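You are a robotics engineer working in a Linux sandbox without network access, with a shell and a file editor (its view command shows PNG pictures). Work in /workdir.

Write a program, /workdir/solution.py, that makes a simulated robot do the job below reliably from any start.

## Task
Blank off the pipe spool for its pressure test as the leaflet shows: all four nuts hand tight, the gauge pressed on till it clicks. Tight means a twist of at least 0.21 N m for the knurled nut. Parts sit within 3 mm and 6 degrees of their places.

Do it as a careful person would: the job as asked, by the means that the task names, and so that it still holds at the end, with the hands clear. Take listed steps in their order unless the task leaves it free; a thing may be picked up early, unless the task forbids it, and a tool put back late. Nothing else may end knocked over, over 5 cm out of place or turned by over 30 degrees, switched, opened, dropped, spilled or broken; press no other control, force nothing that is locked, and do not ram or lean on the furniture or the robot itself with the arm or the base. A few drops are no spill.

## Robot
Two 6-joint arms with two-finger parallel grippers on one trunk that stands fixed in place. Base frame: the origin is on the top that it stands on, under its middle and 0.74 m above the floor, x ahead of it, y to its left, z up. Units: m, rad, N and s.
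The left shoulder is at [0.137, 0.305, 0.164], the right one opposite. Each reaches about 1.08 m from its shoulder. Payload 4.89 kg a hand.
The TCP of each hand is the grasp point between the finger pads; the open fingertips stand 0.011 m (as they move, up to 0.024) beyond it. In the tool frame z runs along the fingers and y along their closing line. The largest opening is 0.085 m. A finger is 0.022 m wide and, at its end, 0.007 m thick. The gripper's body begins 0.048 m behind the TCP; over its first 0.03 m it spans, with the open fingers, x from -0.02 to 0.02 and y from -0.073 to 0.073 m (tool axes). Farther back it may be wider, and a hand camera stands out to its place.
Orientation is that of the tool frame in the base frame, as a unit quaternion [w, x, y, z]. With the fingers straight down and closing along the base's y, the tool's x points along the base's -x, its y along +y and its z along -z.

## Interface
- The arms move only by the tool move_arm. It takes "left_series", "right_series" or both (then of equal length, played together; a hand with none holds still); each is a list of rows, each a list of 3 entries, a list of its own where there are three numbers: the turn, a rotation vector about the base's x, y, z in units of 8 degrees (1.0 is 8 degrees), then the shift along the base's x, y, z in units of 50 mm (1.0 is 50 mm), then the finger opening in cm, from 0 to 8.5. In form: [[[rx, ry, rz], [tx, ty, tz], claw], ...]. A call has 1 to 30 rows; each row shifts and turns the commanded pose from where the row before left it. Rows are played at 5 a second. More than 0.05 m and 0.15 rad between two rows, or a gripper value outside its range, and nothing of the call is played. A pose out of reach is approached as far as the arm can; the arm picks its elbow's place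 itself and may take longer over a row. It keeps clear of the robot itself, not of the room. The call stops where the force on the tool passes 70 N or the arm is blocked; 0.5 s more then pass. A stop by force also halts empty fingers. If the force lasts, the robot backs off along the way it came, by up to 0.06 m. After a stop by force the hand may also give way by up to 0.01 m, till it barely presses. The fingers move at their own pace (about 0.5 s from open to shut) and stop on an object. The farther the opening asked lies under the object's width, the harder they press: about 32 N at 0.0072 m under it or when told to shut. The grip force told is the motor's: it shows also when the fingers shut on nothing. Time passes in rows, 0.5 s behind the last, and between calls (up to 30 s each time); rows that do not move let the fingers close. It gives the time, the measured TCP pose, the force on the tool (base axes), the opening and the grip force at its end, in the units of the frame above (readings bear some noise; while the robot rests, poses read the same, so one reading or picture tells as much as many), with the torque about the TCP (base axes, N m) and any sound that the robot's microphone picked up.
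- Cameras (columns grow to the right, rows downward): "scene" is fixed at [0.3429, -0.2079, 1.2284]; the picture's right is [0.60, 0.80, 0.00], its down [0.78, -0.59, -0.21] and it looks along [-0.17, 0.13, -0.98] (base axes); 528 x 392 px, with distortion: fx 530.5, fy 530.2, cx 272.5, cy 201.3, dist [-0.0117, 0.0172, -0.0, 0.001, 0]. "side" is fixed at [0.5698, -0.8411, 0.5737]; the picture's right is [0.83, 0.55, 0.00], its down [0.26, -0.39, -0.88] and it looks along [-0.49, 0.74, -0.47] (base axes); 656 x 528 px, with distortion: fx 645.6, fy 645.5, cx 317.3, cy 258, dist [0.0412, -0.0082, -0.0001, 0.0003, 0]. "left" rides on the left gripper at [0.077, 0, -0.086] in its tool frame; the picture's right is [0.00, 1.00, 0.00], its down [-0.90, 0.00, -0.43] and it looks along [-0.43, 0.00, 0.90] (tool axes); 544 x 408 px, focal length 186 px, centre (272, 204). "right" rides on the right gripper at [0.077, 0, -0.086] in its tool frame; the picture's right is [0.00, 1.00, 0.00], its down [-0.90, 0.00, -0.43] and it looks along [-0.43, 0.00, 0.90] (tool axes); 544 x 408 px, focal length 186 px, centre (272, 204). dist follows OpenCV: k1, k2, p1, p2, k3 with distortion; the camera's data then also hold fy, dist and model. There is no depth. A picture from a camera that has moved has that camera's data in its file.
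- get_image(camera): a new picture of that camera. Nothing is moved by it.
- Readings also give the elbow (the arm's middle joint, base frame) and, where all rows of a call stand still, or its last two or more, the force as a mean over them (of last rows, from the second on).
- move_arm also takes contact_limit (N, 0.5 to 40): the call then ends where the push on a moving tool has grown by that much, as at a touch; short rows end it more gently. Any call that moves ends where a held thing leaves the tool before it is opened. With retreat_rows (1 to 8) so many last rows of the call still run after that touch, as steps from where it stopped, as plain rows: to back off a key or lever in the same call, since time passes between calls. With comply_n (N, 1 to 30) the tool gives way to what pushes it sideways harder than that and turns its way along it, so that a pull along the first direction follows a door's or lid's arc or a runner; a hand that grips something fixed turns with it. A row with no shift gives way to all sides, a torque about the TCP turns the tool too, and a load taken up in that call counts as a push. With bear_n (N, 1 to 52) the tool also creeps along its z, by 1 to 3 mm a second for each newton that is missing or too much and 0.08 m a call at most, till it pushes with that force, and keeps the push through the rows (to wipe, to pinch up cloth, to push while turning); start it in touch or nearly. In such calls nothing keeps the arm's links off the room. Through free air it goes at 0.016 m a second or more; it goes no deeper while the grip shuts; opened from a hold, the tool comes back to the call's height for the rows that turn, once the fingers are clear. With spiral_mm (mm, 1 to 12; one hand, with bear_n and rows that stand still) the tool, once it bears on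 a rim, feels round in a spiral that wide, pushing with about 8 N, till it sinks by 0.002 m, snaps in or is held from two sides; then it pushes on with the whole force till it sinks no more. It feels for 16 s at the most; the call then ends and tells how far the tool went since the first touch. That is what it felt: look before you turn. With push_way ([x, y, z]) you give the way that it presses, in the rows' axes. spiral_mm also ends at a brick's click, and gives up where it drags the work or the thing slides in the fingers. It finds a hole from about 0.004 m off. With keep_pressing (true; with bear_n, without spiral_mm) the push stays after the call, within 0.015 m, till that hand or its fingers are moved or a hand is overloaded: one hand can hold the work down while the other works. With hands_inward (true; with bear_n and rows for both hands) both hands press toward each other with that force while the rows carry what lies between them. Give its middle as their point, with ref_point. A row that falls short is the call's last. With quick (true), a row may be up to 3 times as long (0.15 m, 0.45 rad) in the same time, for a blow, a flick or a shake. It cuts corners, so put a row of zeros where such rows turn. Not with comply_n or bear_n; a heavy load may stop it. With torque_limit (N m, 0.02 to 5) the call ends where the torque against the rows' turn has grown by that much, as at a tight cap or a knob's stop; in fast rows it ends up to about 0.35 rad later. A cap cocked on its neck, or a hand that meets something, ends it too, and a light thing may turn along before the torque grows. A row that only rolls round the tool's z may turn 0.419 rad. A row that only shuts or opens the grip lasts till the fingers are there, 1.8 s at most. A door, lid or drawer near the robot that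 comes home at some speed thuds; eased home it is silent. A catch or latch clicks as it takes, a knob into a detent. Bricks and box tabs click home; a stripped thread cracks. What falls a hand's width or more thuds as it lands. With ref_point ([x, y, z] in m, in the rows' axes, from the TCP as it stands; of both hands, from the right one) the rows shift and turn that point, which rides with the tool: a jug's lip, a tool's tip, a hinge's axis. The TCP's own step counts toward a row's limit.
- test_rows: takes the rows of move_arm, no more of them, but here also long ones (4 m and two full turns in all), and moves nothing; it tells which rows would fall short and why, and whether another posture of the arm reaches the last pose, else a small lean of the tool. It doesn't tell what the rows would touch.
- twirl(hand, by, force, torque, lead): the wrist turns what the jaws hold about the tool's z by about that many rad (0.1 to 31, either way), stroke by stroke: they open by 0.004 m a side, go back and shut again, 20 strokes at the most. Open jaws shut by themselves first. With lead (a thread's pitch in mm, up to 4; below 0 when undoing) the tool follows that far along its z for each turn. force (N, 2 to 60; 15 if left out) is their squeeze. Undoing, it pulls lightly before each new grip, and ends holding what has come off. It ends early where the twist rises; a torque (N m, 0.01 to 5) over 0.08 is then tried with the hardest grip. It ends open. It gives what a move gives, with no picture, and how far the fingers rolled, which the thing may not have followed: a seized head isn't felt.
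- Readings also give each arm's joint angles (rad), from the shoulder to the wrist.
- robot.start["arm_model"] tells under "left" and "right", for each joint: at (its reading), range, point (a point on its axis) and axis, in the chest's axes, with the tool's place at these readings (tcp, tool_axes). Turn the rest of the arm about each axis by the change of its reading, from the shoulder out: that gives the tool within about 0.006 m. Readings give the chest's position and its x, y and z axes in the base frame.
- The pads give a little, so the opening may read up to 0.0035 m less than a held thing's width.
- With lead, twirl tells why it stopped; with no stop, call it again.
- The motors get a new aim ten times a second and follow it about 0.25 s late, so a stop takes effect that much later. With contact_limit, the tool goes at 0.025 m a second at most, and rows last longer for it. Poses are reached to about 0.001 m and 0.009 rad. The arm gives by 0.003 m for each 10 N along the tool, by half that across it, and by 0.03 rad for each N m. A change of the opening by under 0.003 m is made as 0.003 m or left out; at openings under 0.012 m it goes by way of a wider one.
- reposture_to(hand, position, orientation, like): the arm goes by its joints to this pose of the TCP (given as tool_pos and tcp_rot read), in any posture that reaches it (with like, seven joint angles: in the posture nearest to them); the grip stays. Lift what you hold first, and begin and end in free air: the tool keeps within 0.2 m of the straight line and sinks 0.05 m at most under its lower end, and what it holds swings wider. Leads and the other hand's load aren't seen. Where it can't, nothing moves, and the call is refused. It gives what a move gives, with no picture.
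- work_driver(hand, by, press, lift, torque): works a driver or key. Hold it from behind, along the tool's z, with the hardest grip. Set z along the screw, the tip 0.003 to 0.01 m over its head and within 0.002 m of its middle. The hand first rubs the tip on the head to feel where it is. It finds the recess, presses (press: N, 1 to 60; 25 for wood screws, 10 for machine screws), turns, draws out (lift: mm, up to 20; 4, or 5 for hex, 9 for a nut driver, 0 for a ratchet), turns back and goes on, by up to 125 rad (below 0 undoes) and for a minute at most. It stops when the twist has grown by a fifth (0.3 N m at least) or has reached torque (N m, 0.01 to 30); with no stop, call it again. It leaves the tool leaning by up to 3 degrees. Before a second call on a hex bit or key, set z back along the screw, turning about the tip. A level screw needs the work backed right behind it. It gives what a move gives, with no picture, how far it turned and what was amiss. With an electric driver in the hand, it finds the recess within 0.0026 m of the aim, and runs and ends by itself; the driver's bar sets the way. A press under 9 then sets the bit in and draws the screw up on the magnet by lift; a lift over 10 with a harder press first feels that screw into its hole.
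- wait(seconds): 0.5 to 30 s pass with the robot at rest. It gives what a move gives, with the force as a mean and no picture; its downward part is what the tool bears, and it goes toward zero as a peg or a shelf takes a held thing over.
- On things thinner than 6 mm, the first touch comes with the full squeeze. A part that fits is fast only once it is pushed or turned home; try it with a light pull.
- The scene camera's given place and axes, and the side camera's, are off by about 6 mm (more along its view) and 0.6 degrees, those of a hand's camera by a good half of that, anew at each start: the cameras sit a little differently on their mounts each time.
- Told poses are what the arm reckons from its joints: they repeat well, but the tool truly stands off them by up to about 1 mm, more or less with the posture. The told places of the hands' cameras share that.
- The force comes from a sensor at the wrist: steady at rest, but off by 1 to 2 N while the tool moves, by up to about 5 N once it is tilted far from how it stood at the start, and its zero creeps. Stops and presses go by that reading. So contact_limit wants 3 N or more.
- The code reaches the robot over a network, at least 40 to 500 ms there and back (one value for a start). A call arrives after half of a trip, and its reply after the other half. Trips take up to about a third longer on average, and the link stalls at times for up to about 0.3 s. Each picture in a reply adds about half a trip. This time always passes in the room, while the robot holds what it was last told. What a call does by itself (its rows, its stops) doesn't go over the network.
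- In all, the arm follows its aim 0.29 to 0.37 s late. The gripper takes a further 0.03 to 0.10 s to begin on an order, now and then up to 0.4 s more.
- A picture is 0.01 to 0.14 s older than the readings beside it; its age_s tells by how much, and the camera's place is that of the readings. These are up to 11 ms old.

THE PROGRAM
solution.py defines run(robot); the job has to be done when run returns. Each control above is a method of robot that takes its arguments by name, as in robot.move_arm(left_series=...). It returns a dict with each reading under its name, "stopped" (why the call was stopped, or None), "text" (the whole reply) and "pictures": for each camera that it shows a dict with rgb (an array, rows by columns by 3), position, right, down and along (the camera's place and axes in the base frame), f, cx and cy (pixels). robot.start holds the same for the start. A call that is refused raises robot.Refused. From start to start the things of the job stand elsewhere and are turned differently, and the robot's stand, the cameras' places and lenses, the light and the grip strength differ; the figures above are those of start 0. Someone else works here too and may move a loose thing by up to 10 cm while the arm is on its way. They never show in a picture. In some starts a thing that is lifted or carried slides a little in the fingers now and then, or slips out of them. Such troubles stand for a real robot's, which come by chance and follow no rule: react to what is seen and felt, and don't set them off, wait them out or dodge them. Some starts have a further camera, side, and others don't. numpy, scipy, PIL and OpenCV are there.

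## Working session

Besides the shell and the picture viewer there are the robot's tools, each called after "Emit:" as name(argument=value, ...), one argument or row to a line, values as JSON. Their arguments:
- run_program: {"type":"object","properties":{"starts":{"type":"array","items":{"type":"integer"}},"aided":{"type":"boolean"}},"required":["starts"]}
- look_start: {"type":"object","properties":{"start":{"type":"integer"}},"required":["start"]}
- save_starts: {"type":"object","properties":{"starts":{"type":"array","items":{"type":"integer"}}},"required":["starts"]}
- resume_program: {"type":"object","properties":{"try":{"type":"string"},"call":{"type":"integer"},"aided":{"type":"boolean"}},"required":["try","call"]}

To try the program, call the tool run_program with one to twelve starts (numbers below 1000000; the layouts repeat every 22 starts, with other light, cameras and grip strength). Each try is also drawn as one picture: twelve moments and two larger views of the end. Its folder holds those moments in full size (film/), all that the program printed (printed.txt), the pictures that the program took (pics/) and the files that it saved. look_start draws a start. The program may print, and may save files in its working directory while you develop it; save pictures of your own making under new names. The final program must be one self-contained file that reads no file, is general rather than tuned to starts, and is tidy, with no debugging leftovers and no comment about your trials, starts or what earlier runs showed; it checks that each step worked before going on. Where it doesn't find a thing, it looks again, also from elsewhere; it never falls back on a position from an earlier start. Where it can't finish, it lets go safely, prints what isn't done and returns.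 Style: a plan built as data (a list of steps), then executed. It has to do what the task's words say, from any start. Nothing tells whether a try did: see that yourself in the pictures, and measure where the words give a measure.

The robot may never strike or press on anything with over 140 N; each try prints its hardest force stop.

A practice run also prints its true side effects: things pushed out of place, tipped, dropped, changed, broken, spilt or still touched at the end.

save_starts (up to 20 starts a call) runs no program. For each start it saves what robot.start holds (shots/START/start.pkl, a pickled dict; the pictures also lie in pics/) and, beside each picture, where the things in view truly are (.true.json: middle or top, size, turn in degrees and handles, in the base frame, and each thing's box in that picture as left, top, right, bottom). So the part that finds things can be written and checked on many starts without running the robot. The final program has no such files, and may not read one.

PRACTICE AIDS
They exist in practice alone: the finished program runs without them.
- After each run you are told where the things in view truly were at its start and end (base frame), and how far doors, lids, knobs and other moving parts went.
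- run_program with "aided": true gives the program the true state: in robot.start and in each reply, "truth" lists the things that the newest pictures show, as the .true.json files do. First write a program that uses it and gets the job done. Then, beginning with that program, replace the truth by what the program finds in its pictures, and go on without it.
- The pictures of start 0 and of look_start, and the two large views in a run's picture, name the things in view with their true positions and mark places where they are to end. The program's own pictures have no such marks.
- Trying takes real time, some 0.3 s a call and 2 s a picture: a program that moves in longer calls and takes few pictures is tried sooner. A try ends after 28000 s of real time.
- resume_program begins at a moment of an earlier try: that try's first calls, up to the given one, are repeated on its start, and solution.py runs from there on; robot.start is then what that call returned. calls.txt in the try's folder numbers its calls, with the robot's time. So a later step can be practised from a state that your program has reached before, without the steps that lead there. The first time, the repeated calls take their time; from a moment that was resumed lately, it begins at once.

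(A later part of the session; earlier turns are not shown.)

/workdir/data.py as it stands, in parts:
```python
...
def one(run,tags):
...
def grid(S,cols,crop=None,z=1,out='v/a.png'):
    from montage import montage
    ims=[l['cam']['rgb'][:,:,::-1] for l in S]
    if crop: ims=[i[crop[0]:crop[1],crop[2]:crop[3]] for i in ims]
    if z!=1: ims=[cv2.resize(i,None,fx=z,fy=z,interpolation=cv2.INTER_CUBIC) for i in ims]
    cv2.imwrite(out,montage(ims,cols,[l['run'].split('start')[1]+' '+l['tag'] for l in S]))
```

```bash
cd /workdir && for d in runs/018_*; do echo "== $d"; grep -E "dropped|gone|skip|Error|Trouble" $d/say.txt | cut -c1-150; done
```

```text
== runs/018_start22
51 dropped gasket [ 0.035 -0.29   0.018] -> [-0.009 -0.251  0.012] tilt 14 114.0 moved 0.059
73 dropped cover [ 0.206 -0.312  0.023] -> [ 0.208 -0.281  0.023] tilt 0 112.0 moved 0.031
144 dropped washer0 [0.177 0.087 0.021] -> [0.185 0.086 0.021] tilt 131 -148.0 moved 0.008
167 dropped washer1 [0.177 0.149 0.021] -> [0.147 0.123 0.011] tilt 180 137.0 moved 0.04
194 dropped washer2 [0.177 0.211 0.021] -> [0.18  0.189 0.016] tilt 22 98.0 moved 0.022
213 dropped nut0 [0.124 0.093 0.02 ] -> [0.105 0.038 0.014] tilt 64 10.0 moved 0.058
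234 gone nut1
TypeError: 'NoneType' object is not subscriptable
== runs/018_start23
47 dropped gasket [0.215 0.29  0.018] -> [0.213 0.255 0.018] tilt 0 -85.0 moved 0.035
67 dropped cover [0.044 0.244 0.023] -> [0.053 0.297 0.023] tilt 0 -62.0 moved 0.054
138 dropped washer0 [ 0.073 -0.087  0.021] -> [ 0.088 -0.084  0.019] tilt 36 -62.0 moved 0.015
163 dropped washer1 [ 0.073 -0.148  0.021] -> [ 0.105 -0.128  0.011] tilt 180 -82.0 moved 0.038
189 dropped washer2 [ 0.073 -0.211  0.021] -> [ 0.09  -0.192  0.011] tilt 180 -112.0 moved 0.025
203 skip Trouble('the left arm was held up: stopped in row 1 (left hand): the held thing left the tool; the commanded pose is now the measured one')
218 dropped nut1 [ 0.148 -0.141  0.02 ] -> [ 0.176 -0.163  0.02 ] tilt 180 -160.0 moved 0.036
239 dropped nut2 [ 0.135 -0.211  0.02 ] -> [ 0.204 -0.2    0.02 ] tilt 180 -139.0 moved 0.07
257 dropped nut3 [ 0.137 -0.267  0.02 ] -> [ 0.16  -0.402  0.012] tilt 180 132.0 moved 0.137
278 dropped gauge [ 0.199 -0.15   0.059] -> [ 0.247 -0.135  0.018] tilt 94 -98.0 moved 0.05
== runs/018_start24
43 dropped gasket [ 0.089 -0.286  0.018] -> [ 0.09  -0.254  0.018] tilt 0 93.0 moved 0.032
62 dropped cover [ 0.255 -0.262  0.023] -> [ 0.255 -0.242  0.023] tilt 0 118.0 moved 0.02
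124 dropped washer0 [0.227 0.087 0.021] -> [0.241 0.039 0.003] tilt 0 16.0 moved 0.05
147 dropped washer1 [0.227 0.149 0.021] -> [0.211 0.14  0.023] tilt 90 152.0 moved 0.018
168 dropped washer2 [0.227 0.273 0.021] -> [0.222 0.252 0.016] tilt 21 94.0 moved 0.022
189 dropped nut0 [0.147 0.102 0.02 ] -> [0.082 0.06  0.02 ] tilt 180 138.0 moved 0.077
214 dropped nut1 [0.161 0.165 0.02 ] -> [0.097 0.113 0.022] tilt 64 130.0 moved 0.082
232 dropped nut2 [0.127 0.223 0.02 ] -> [0.177 0.234 0.024] tilt 162 128.0 moved 0.051
251 dropped nut3 [0.15  0.271 0.02 ] -> [0.056 0.29  0.016] tilt 161 47.0 moved 0.096
271 dropped gauge [0.1   0.15  0.059] -> [0.071 0.163 0.023] tilt 100 119.0 moved 0.032
== runs/018_start25
49 dropped gasket [ 0.085 -0.29   0.018] -> [-0.028 -0.263  0.002] tilt 0 92.0 moved 0.116
70 dropped cover [ 0.281 -0.211  0.023] -> [ 0.272 -0.192  0.023] tilt 0 81.0 moved 0.021
133 skip Trouble('the right arm was held up: stopped in row 1 (right hand): the held thing left the tool; the commanded pose is now the measured one')
149 dropped washer1 [0.227 0.211 0.021] -> [0.228 0.189 0.016] tilt 22 87.0 moved 0.022
168 skip Trouble('the right arm was held up: stopped in row 2 (right hand): the held thing left the tool; the commanded pose is now the measured one')
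187 dropped nut1 [0.151 0.163 0.02 ] -> [0.121 0.118 0.023] tilt 90 -98.0 moved 0.054
213 dropped nut2 [0.113 0.255 0.02 ] -> [0.114 0.234 0.02 ] tilt 0 81.0 moved 0.021
232 dropped nut3 [0.164 0.221 0.02 ] -> [0.109 0.191 0.02 ] tilt 180 98.0 moved 0.063
252 dropped gauge [0.101 0.15  0.059] -> [0.026 0.195 0.014] tilt 90 -180.0 moved 0.087
== runs/018_start27
47 dropped gasket [0.219 0.296 0.018] -> [0.214 0.26  0.018] tilt 0 -80.0 moved 0.036
67 dropped cover [0.024 0.289 0.023] -> [0.027 0.255 0.023] tilt 0 -88.0 moved 0.034
130 dropped washer0 [ 0.073 -0.087  0.021] -> [ 0.041 -0.001  0.003] tilt 180 -41.0 moved 0.092
158 dropped washer1 [ 0.073 -0.149  0.021] -> [ 0.084 -0.127  0.011] tilt 180 135.0 moved 0.025
179 dropped washer2 [ 0.073 -0.211  0.021] -> [ 0.079 -0.189  0.016] tilt 21 -92.0 moved 0.023
202 dropped nut0 [ 0.132 -0.094  0.02 ] -> [ 0.101 -0.089  0.023] tilt 90 -96.0 moved 0.031
222 dropped nut1 [ 0.153 -0.161  0.02 ] -> [ 0.105 -0.137  0.023] tilt 167 -89.0 moved 0.054
239 dropped nut2 [ 0.147 -0.223  0.02 ] -> [ 0.176 -0.124  0.02 ] tilt 180 50.0 moved 0.103
259 dropped nut3 [ 0.133 -0.273  0.02 ] -> [ 0.133 -0.253  0.02 ] tilt 0 -87.0 moved 0.02
277 dropped gauge [ 0.199 -0.15   0.059] -> [ 0.348 -0.075  0.014] tilt 90 28.0 moved 0.167
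== runs/018_start29
54 dropped gasket [ 0.035 -0.297  0.018] -> [ 0.011 -0.248  0.012] tilt 14 95.0 moved 0.055
76 dropped cover [ 0.205 -0.217  0.023] -> [ 0.221 -0.19   0.028] tilt 5 105.0 moved 0.031
151 dropped washer0 [0.177 0.087 0.021] -> [0.169 0.068 0.016] tilt 157 -34.0 moved 0.021
175 dropped washer1 [0.177 0.149 0.021] -> [0.202 0.112 0.011] tilt 180 11.0 moved 0.045
196 dropped washer2 [0.177 0.273 0.021] -> [0.185 0.25  0.011] tilt 0 91.0 moved 0.024
215 dropped nut0 [0.106 0.103 0.02 ] -> [0.045 0.067 0.02 ] tilt 180 130.0 moved 0.071
241 dropped nut1 [0.127 0.162 0.02 ] -> [0.175 0.181 0.02 ] tilt 180 -165.0 moved 0.052
260 dropped nut2 [0.057 0.228 0.02 ] -> [-0.009  0.17   0.012] tilt 180 146.0 moved 0.088
280 dropped nut3 [0.129 0.259 0.02 ] -> [0.114 0.374 0.015] tilt 90 -124.0 moved 0.116
302 dropped gauge [0.051 0.15  0.059] -> [0.06  0.129 0.059] tilt 0 91.0 moved 0.023
== runs/018_start31
41 dropped gasket [0.214 0.278 0.018] -> [0.218 0.246 0.018] tilt 0 -93.0 moved 0.032
61 dropped cover [0.036 0.236 0.023] -> [0.027 0.217 0.023] tilt 0 -60.0 moved 0.021
123 dropped washer0 [ 0.073 -0.087  0.021] -> [ 0.094 -0.048  0.008] tilt 21 -92.0 moved 0.044
143 dropped washer1 [ 0.073 -0.149  0.021] -> [ 0.076 -0.127  0.016] tilt 21 -79.0 moved 0.022
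162 dropped washer2 [ 0.073 -0.211  0.021] -> [ 0.071 -0.185  0.011] tilt 0 -78.0 moved 0.026
178 dropped nut0 [ 0.136 -0.09   0.02 ] -> [ 0.098 -0.024  0.015] tilt 167 115.0 moved 0.076
193 dropped nut1 [ 0.131 -0.146  0.02 ] -> [ 0.151 -0.2    0.023] tilt 90 73.0 moved 0.058
209 dropped nut2 [ 0.126 -0.222  0.02 ] -> [ 0.148 -0.272  0.02 ] tilt 180 166.0 moved 0.055
224 dropped nut3 [ 0.175 -0.23   0.02 ] -> [ 0.148 -0.202  0.023] tilt 90 72.0 moved 0.039
238 dropped gauge [ 0.199 -0.15   0.059] -> [ 0.222 -0.121  0.024] tilt 102 -107.0 moved 0.037
== runs/018_start33
46 dropped gasket [0.218 0.289 0.018] -> [0.216 0.263 0.018] tilt 0 -86.0 moved 0.026
67 dropped cover [0.051 0.218 0.023] -> [0.04  0.199 0.028] tilt 5 -78.0 moved 0.022
136 dropped washer0 [ 0.073 -0.087  0.021] -> [ 0.099 -0.073  0.011] tilt 180 175.0 moved 0.03
165 dropped washer1 [ 0.073 -0.149  0.021] -> [ 0.101 -0.112  0.011] tilt 180 -40.0 moved 0.046
188 dropped washer2 [ 0.073 -0.211  0.021] -> [ 0.031 -0.198  0.007] tilt 160 -78.0 moved 0.044
207 dropped nut0 [ 0.126 -0.091  0.02 ] -> [ 0.121 -0.075  0.023] tilt 19 -78.0 moved 0.017
227 dropped nut1 [ 0.128 -0.164  0.02 ] -> [ 0.129 -0.143  0.02 ] tilt 0 -98.0 moved 0.021
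246 dropped nut2 [ 0.164 -0.222  0.02 ] -> [ 0.106 -0.207  0.02 ] tilt 180 -108.0 moved 0.06
263 dropped nut3 [ 0.133 -0.273  0.02 ] -> [ 0.096 -0.261  0.027] tilt 134 -57.0 moved 0.039
281 dropped gauge [ 0.199 -0.15   0.059] -> [ 0.115 -0.098  0.038] tilt 98 -51.0 moved 0.099
== runs/018_start35
35 skip Trouble('the right arm was held up: stopped in row 1 (right hand): the held thing left the tool; the commanded pose is now the measured one')
49 dropped cover [0.001 0.221 0.023] -> [-0.001  0.209  0.023] tilt 0 -108.0 moved 0.012
109 dropped washer0 [ 0.073 -0.087  0.021] -> [ 0.076 -0.047  0.008] tilt 21 -129.0 moved 0.04
128 dropped washer1 [ 0.073 -0.149  0.021] -> [ 0.078 -0.134  0.018] tilt 35 -70.0 moved 0.016
147 dropped washer2 [ 0.074 -0.212  0.021] -> [ 0.074 -0.176  0.011] tilt 180 75.0 moved 0.036
167 dropped nut0 [ 0.13  -0.089  0.02 ] -> [ 0.183 -0.069  0.02 ] tilt 180 -68.0 moved 0.057
181 dropped nut1 [ 0.141 -0.164  0.02 ] -> [ 0.089 -0.122  0.026] tilt 150 -137.0 moved 0.067
198 dropped nut2 [ 0.186 -0.242  0.02 ] -> [ 0.149 -0.265  0.02 ] tilt 180 -49.0 moved 0.044
213 dropped nut3 [ 0.131 -0.24   0.02 ] -> [ 0.098 -0.159  0.02 ] tilt 180 152.0 moved 0.087
227 dropped gauge [ 0.199 -0.15   0.059] -> [ 0.223 -0.032  0.019] tilt 92 82.0 moved 0.12
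== runs/018_start36
45 dropped gasket [ 0.085 -0.29   0.018] -> [ 0.114 -0.251  0.012] tilt 14 87.0 moved 0.049
69 dropped cover [ 0.279 -0.276  0.023] -> [ 0.268 -0.255  0.023] tilt 0 72.0 moved 0.024
134 dropped washer0 [0.227 0.149 0.021] -> [ 1.818 -2.563 -0.725] tilt 90 -59.0 moved 3.144
149 dropped washer1 [0.227 0.211 0.021] -> [0.215 0.176 0.011] tilt 0 73.0 moved 0.037
168 dropped nut0 [0.147 0.101 0.02 ] -> [0.192 0.062 0.02 ] tilt 180 49.0 moved 0.06
186 dropped nut1 [0.18  0.165 0.02 ] -> [0.177 0.141 0.02 ] tilt 0 95.0 moved 0.024
205 dropped nut2 [0.116 0.255 0.02 ] -> [0.036 0.207 0.012] tilt 180 128.0 moved 0.093
222 dropped nut3 [0.169 0.215 0.02 ] -> [0.205 0.202 0.026] tilt 151 116.0 moved 0.038
237 dropped gauge [0.101 0.15  0.059] -> [0.163 0.179 0.035] tilt 77 72.0 moved 0.068
== runs/018_start40
44 dropped gasket [0.213 0.294 0.018] -> [0.223 0.276 0.018] tilt 0 -94.0 moved 0.021
70 dropped cover [0.018 0.282 0.023] -> [0.028 0.226 0.023] tilt 0 -110.0 moved 0.057
129 dropped washer0 [ 0.073 -0.087  0.021] -> [ 0.08  -0.055  0.011] tilt 180 31.0 moved 0.033
151 dropped washer1 [ 0.073 -0.149  0.021] -> [ 0.072 -0.121  0.011] tilt 0 -95.0 moved 0.028
172 dropped washer2 [ 0.073 -0.211  0.021] -> [ 0.064 -0.183  0.011] tilt 0 -45.0 moved 0.029
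189 dropped nut0 [ 0.127 -0.092  0.02 ] -> [ 0.161 -0.133  0.02 ] tilt 180 -179.0 moved 0.053
207 dropped nut1 [ 0.126 -0.15   0.02 ] -> [ 0.059 -0.114  0.025] tilt 180 -118.0 moved 0.076
224 dropped nut2 [ 0.135 -0.216  0.02 ] -> [ 0.09  -0.179  0.02 ] tilt 180 -119.0 moved 0.058
240 dropped nut3 [ 0.172 -0.267  0.02 ] -> [ 0.171 -0.248  0.02 ] tilt 0 -82.0 moved 0.019
254 dropped gauge [ 0.199 -0.15   0.059] -> [ 0.138 -0.147  0.041] tilt 95 36.0 moved 0.061
== runs/018_start42
44 dropped gasket [0.215 0.293 0.018] -> [0.198 0.275 0.015] tilt 11 -99.0 moved 0.025
60 dropped cover [0.028 0.191 0.023] -> [0.025 0.187 0.028] tilt 4 -81.0 moved 0.005
111 skip Trouble('the left arm was held up: stopped in row 1 (left hand): the held thing left the tool; the commanded pose is now the measured one')
127 dropped washer1 [ 0.073 -0.149  0.021] -> [ 0.1   -0.118  0.011] tilt 180 -27.0 moved 0.041
151 dropped washer2 [ 0.073 -0.211  0.021] -> [ 0.07  -0.189  0.016] tilt 21 -95.0 moved 0.022
172 dropped nut0 [ 0.127 -0.097  0.02 ] -> [ 0.19  -0.032  0.012] tilt 180 -21.0 moved 0.091
193 dropped nut1 [ 0.147 -0.146  0.02 ] -> [ 0.344 -0.048  0.015] tilt 90 -140.0 moved 0.22
208 skip Trouble('the left arm was held up: stopped in row 1 (left hand): the held thing left the tool; the commanded pose is now the measured one')
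222 dropped nut3 [ 0.122 -0.243  0.02 ] -> [ 0.011 -0.149  0.015] tilt 90 79.0 moved 0.145
240 dropped gauge [ 0.199 -0.15   0.059] -> [ 0.143 -0.124  0.024] tilt 85 -106.0 moved 0.062
```

```bash
cd /workdir && cat runs/018_start22/say.txt | tail -20; cat vis0.py; cat ba1.py; cat montage.py
```

```text
101 use right
107 cal -1.6484 0.024 [ 0.0004 -0.0001  0.0019]
111 cal -0.2984 0.0276 [ 0.0003  0.0006 -0.0005]
114 cal 1.0516 0.024 [-0.0001 -0.0004  0.0001]
117 cal 2.4016 0.084 [-0.0011  0.      0.0002]
121 cal 3.7516 0.024 [-0.001  -0.0006 -0.0005]
144 dropped washer0 [0.177 0.087 0.021] -> [0.185 0.086 0.021] tilt 131 -148.0 moved 0.008
167 dropped washer1 [0.177 0.149 0.021] -> [0.147 0.123 0.011] tilt 180 137.0 moved 0.04
194 dropped washer2 [0.177 0.211 0.021] -> [0.18  0.189 0.016] tilt 22 98.0 moved 0.022
213 dropped nut0 [0.124 0.093 0.02 ] -> [0.105 0.038 0.014] tilt 64 10.0 moved 0.058
234 gone nut1
235 Traceback (most recent call last):
  File "solution.py", line 416, in run
    try: go(s)
         ~~^^^
  File "solution.py", line 515, in go
    if apart(t['centre'],c)<0.004: safe(drop,n,t,0.040,0.042,0.022,n+str(k))
             ~^^^^^^^^^^
TypeError: 'NoneType' object is not subscriptable

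import numpy as np, cv2, pickle, json
def st(s): return pickle.load(open(f'shots/{s}/start.pkl','rb'))
def loadpic(path):
    d=json.load(open(path[:-4]+'.json')); d={k:(np.array(v) if isinstance(v,list) else v) for k,v in d.items()}
    d['rgb']=cv2.imread(path)[:,:,::-1].copy(); return d
def camR(p): return np.array([p['right'],p['down'],p['along']],float)
def K(p): return np.array([[p['f'],0,p['cx']],[0,p.get('fy',p['f']),p['cy']],[0,0,1.]])
def proj(p,X):
    X=np.atleast_2d(np.array(X,float)); c=(X-p['position'])@camR(p).T
    return cv2.projectPoints(c,np.zeros(3),np.zeros(3),K(p),np.array(p.get('dist',np.zeros(5)),float))[0][:,0]
def ray(p,uv):
    n=cv2.undistortPoints(np.array(uv,float).reshape(-1,1,2),K(p),np.array(p.get('dist',np.zeros(5)),float))[:,0]
    d=np.c_[n,np.ones(len(n))]@camR(p); return d/np.linalg.norm(d,axis=1)[:,None]
def onz(p,uv,z):
    d=ray(p,uv); return p['position']+d*((z-p['position'][2])/d[:,2])[:,None]
def tri(obs):
    A=np.zeros((3,3));b=np.zeros(3)
    for p,uv in obs:
        d=ray(p,uv)[0];M=np.eye(3)-np.outer(d,d);A+=M;b+=M@p['position']
    return np.linalg.solve(A,b)
def ortho(p,x0,x1,y0,y1,z,res):
    xs=np.arange(x1,x0,-res);ys=np.arange(y1,y0,-res)
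    X,Y=np.meshgrid(xs,ys,indexing='ij')
    uv=proj(p,np.c_[X.ravel(),Y.ravel(),np.full(X.size,z)]).reshape(*X.shape,2).astype(np.float32)
    return cv2.remap(p['rgb'],uv[...,0],uv[...,1],cv2.INTER_CUBIC)
from ba0 import *
V={n:L(n) for n in ['spool0','spool1','spool2','spool3','spool4','spool5','spool6','gasket0','cover0','cover1','board0','board1','board2']}
P=dict(sx=.15,sy=.08,zb=.080,rb=.022,rr=.042,zf=.078,rf=.065,zs=.111,rs=.0048,bc=.05,sa=0,gx=.22,gy=.293,gro=.043,gri=.024,cx=.001,cy=.221,cz=.012,cr=.065,ca=np.radians(-108+45),ch=.0065,cb=.05,nr1=.011,nz1=.03,nr2=.006,wro=.015,wri=.0065,nro=.014,nri=.006)
for i in range(6): P['d%d'%i]=0
SP=[n for n in V if 'spool' in n]
def model(P):
    M=[]
    for n in SP:
        M+=[(n,(P['sx'],P['sy'],P['zb']),P['rb']),(n,(P['sx'],P['sy'],P['zb']),P['rr']),(n,(P['sx'],P['sy'],P['zf']),P['rf'])]
        for k in range(4):
            a=P['sa']+np.pi/4+k*np.pi/2; M.append((n,(P['sx']+P['bc']*np.cos(a),P['sy']+P['bc']*np.sin(a),P['zs']),P['rs']))
    for n in ['gasket0','spool3','cover1','spool4']:
        M+=[(n,(P['gx'],P['gy'],.019),P['gro']),(n,(P['gx'],P['gy'],.019),P['gri'])]
    for n in ['cover0','cover1','spool6','spool2']:
        M+=[(n,(P['cx'],P['cy'],P['cz']),P['cr']),(n,(P['cx'],P['cy'],P['nz1']),P['nr1']),(n,(P['cx'],P['cy'],.046),P['nr2'])]
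        for k in range(4):
            a=P['ca']+k*np.pi/2; M.append((n,(P['cx']+P['cb']*np.cos(a),P['cy']+P['cb']*np.sin(a),P['cz']),P['ch']))
    for n in ['board0','board1','board2']:
        for y in (-.087,-.149): M+=[(n,(.073,y,.023),P['wro']),(n,(.073,y,.023),P['wri'])]
        for c in ((.13,-.089),(.141,-.164)): M+=[(n,(*c,.032),P['nri']),(n,(*c,.032),P['nro'])]
    return M
keys=list(P); dd=lambda P:np.array([P['d%d'%i] for i in range(6)])
for w in (5,4,3,2,1.5,1.5,1.2):
    M=model(P); E=[edges(V[n],dd(P),c,r,w,48 if r>.02 else 20) for n,c,r in M]
    def res(x):
        Q=dict(zip(keys,x)); d=dd(Q)
        return np.concatenate([((proj(V[n],d,circ(c,r,e[0]))-e[1])*e[2]).sum(1) for (n,c,r),e in zip(model(Q),E) if len(e[0])]+[d*100])
    s=least_squares(res,[P[k] for k in keys],loss='cauchy',f_scale=0.15*w,x_scale=1e-3); P=dict(zip(keys,s.x))
    print(w,np.median(np.abs(s.fun)))
print({k:round(float(v)*1000,2) for k,v in P.items()})
ims={}
for n,c,r in model(P):
    im=ims.setdefault(n,cv2.resize(V[n]['rgb'][:,:,::-1],None,fx=4,fy=4,interpolation=cv2.INTER_CUBIC))
    for u in proj(V[n],dd(P),circ(c,r,np.arange(0,6.28,0.3 if r<0.02 else 0.1))): cv2.circle(im,tuple(int(round((a+.5)*4-.5)) for a in u),1,(0,255,0),-1)
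cv2.imwrite('v/a.png',montage([ims['spool6'][:800,600:1400],ims['cover1'][450:1100,750:1500],ims['board2'][400:1100,600:1400],ims['spool3'][400:1100,800:1500]],2))
import sys, cv2, numpy as np
def montage(ims, cols, labels=None):
    h=max(i.shape[0] for i in ims); w=max(i.shape[1] for i in ims)
    rows=(len(ims)+cols-1)//cols
    M=np.zeros((rows*h,cols*w,3),np.uint8)
    for k,i in enumerate(ims):
        i=i.copy()
        if labels: cv2.putText(i,str(labels[k]),(5,18),0,0.6,(0,255,255),2)
        M[(k//cols)*h:(k//cols)*h+i.shape[0],(k%cols)*w:(k%cols)*w+i.shape[1]]=i
    return M
if __name__=='__main__':
    out=sys.argv[1]; cols=int(sys.argv[2]); fs=sys.argv[3:]
    cv2.imwrite(out,montage([cv2.imread(f) for f in fs],cols,[f[-30:] for f in fs]))
```

```bash
cd /workdir && cat > e.py <<'E'
from data import *
S=one('018_start24',['over0','gauge_sur'])+one('018_start33',['over1','gauge_sur'])+one('018_start27',['over0','gauge_sur'])
grid(S,3,out='v/a.png')
import json
for t in S[1]['truth']: print(t)
E
python e.py
```

```text
{'name': 'fibre gasket', 'centre': [0.09, -0.254, 0.018], 'size': [0.086, 0.086, 0.003], 'yaw': 93.0, 'tilt': 0, 'foot_top_z': [0.016, 0.019]}
{'name': 'test cover', 'centre': [0.255, -0.242, 0.023], 'size': [0.13, 0.13, 0.046], 'yaw': 118.0, 'tilt': 0, 'foot_top_z': [0.0, 0.046]}
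{'name': 'thick washer', 'centre': [0.241, 0.039, 0.003], 'size': [0.03, 0.03, 0.005], 'yaw': 16.0, 'tilt': 0, 'foot_top_z': [0.0, 0.005]}
{'name': 'thick washer', 'centre': [0.211, 0.14, 0.023], 'size': [0.03, 0.03, 0.005], 'yaw': 152.0, 'tilt': 90, 'foot_top_z': [0.003, 0.043]}
{'name': 'thick washer', 'centre': [0.186, 0.218, 0.011], 'size': [0.03, 0.03, 0.005], 'yaw': 110.0, 'tilt': 0, 'foot_top_z': [0.008, 0.013]}
{'name': 'thick washer', 'centre': [0.222, 0.252, 0.016], 'size': [0.03, 0.03, 0.005], 'yaw': 94.0, 'tilt': 21, 'foot_top_z': [0.007, 0.025]}
{'name': 'knurled nut', 'centre': [0.082, 0.06, 0.02], 'size': [0.03, 0.03, 0.024], 'yaw': 138.0, 'tilt': 180, 'foot_top_z': [0.008, 0.032]}
{'name': 'knurled nut', 'centre': [0.118, 0.117, 0.023], 'size': [0.03, 0.03, 0.024], 'yaw': 103.0, 'tilt': 90, 'foot_top_z': [0.002, 0.044]}
{'name': 'knurled nut', 'centre': [0.177, 0.234, 0.024], 'size': [0.03, 0.03, 0.024], 'yaw': 128.0, 'tilt': 162, 'foot_top_z': [0.007, 0.041]}
{'name': 'knurled nut', 'centre': [0.056, 0.29, 0.016], 'size': [0.03, 0.03, 0.024], 'yaw': 47.0, 'tilt': 161, 'foot_top_z': [-0.002, 0.034]}
{'name': 'pressure gauge', 'centre': [0.071, 0.163, 0.023], 'size': [0.063, 0.028, 0.102], 'yaw': 119.0, 'tilt': 100, 'foot_top_z': [-0.003, 0.048]}
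{'name': 'leaflet', 'centre': [-0.192, -0.017, 0.133], 'size': [0.42, 0.193, 0.265], 'yaw': 83.0, 'tilt': 0, 'foot_top_z': [0.0, 0.265]}
```

View /workdir/v/a.png

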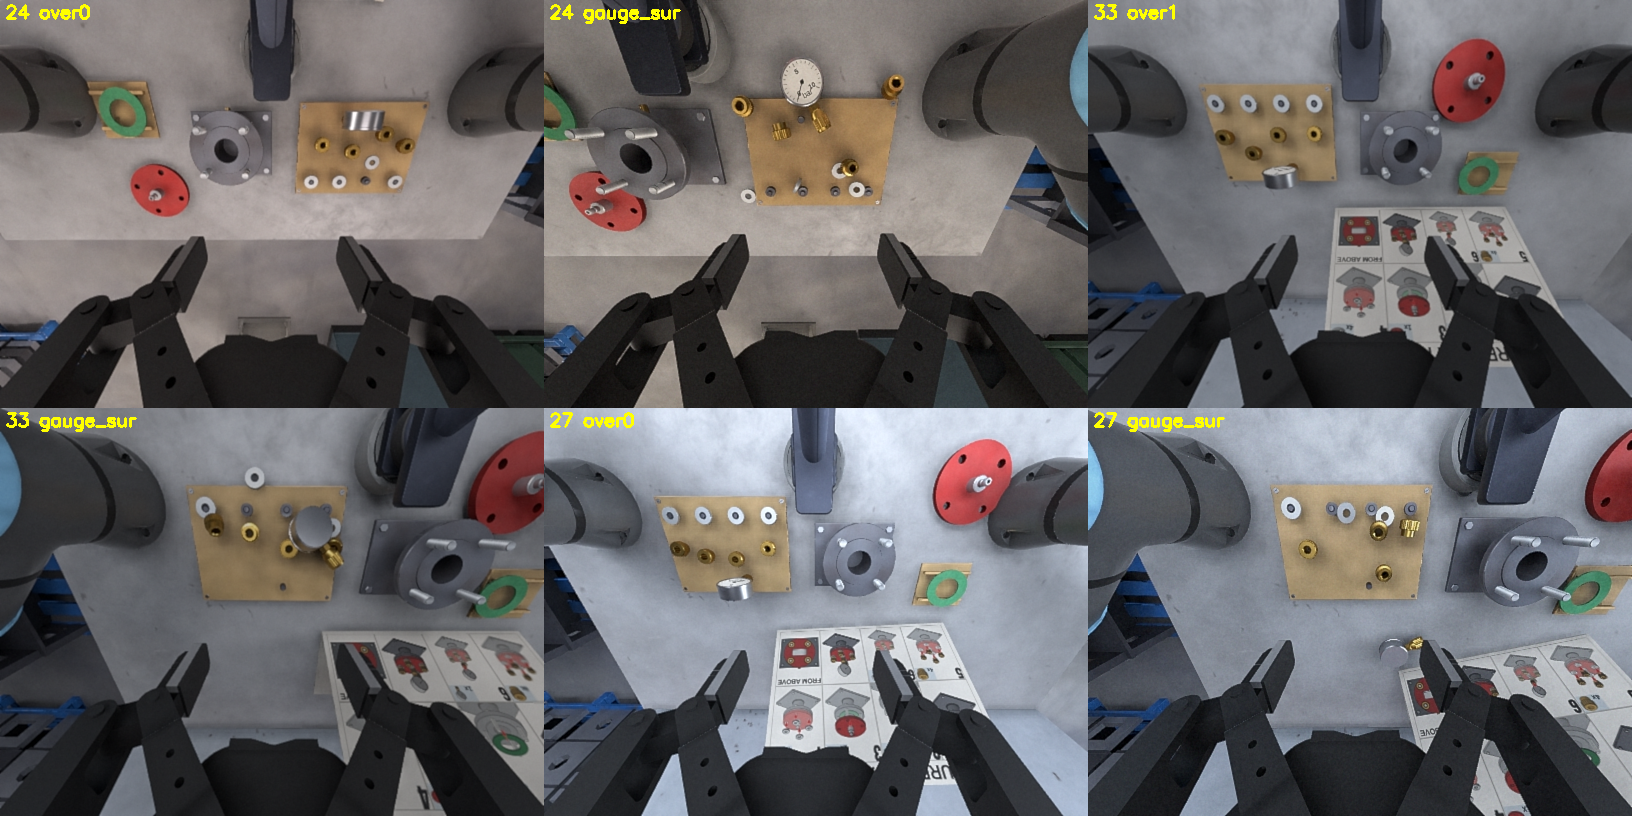

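```bash
cd /workdir && cat > e.py <<'E'
from data import *
S=[]
for r in ('018_start24','018_start33','018_start27','018_start35'):
    S+=one(r,lambda t:t.startswith('nut') and t.endswith('hov'))+one(r,lambda t:t.startswith('washer') and t.endswith('hov'))[:2]
grid(S,6,crop=(90,230,202,342),z=2,out='v/a.png')
E
python e.py
```

```text
(no output)
```

View /workdir/v/a.png

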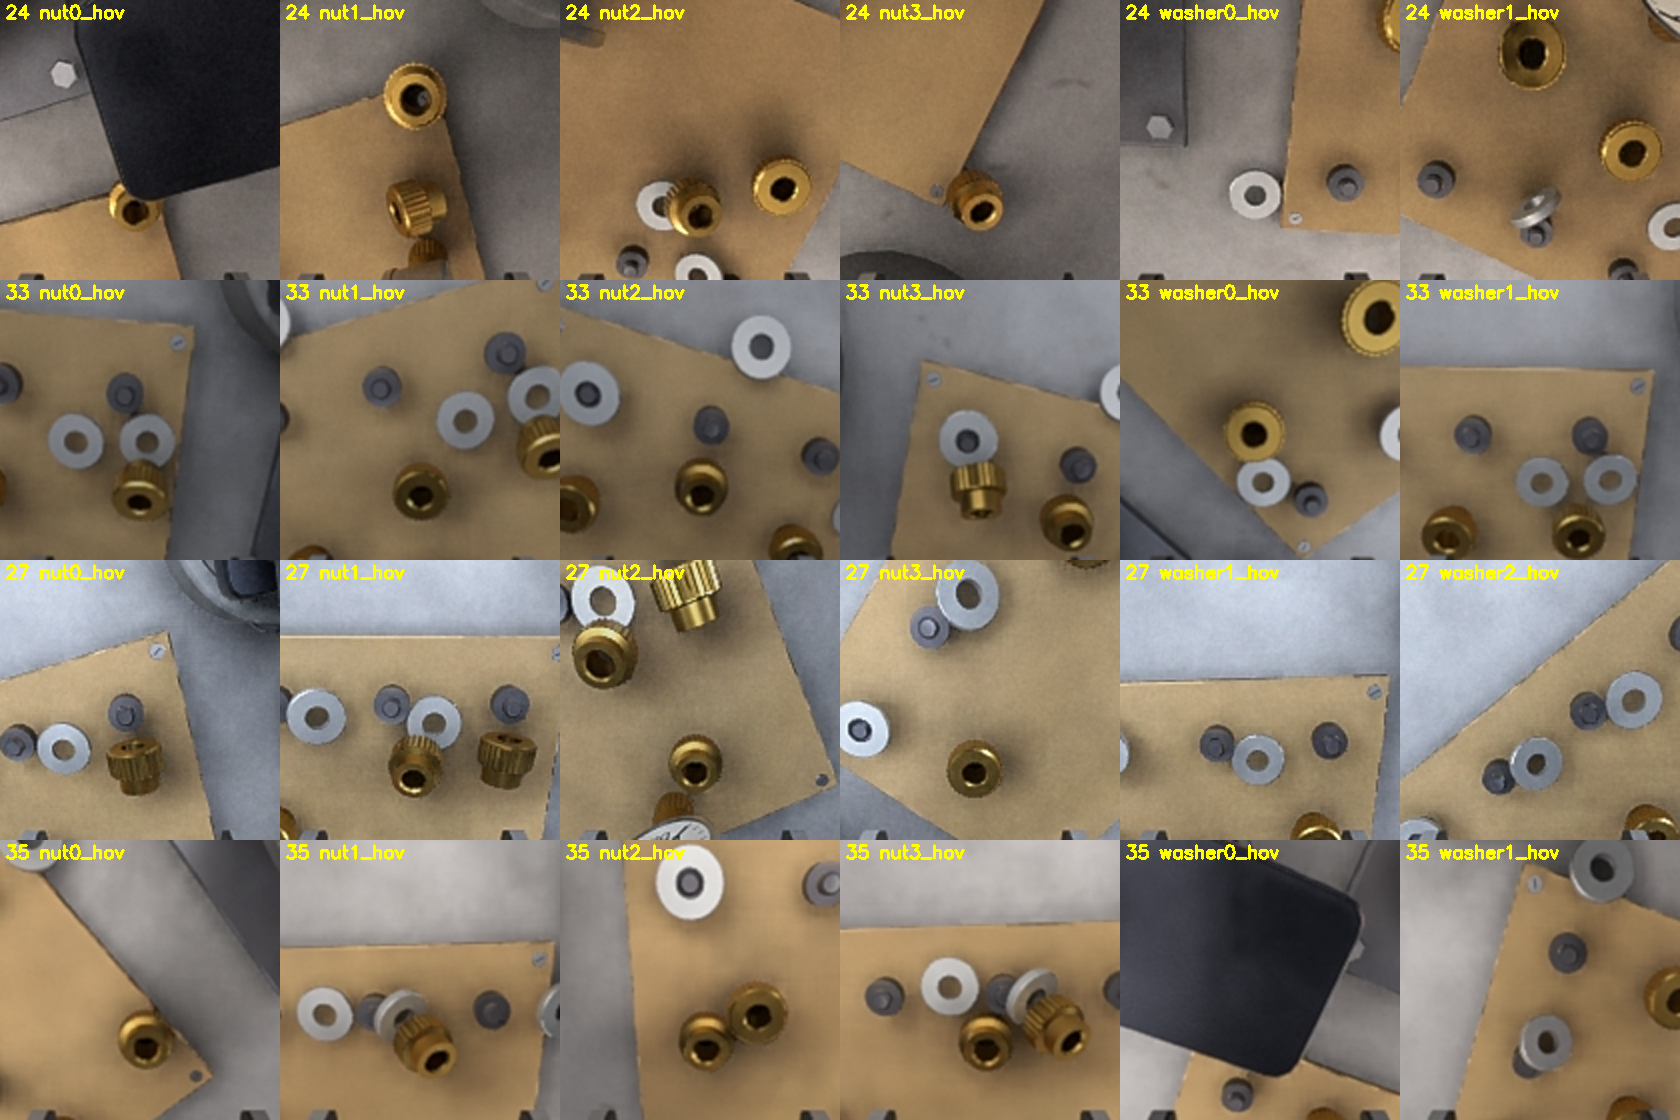

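```bash
cd /workdir && cat > e.py <<'E'
from data import *
from montage import montage
S=one('017_start2',['cal0','cal2','cal4','calb0','calb3','gauge_app','gauge_hov','gauge_lift','end'])+one('018_start24',['gauge_hov'])+one('018_start27',['gauge_hov'])+one('018_start40',['gauge_hov'])
grid(S,4,crop=(100,310,167,377),z=2,out='v/a.png')
E
python e.py
```

```text
(no output)
```

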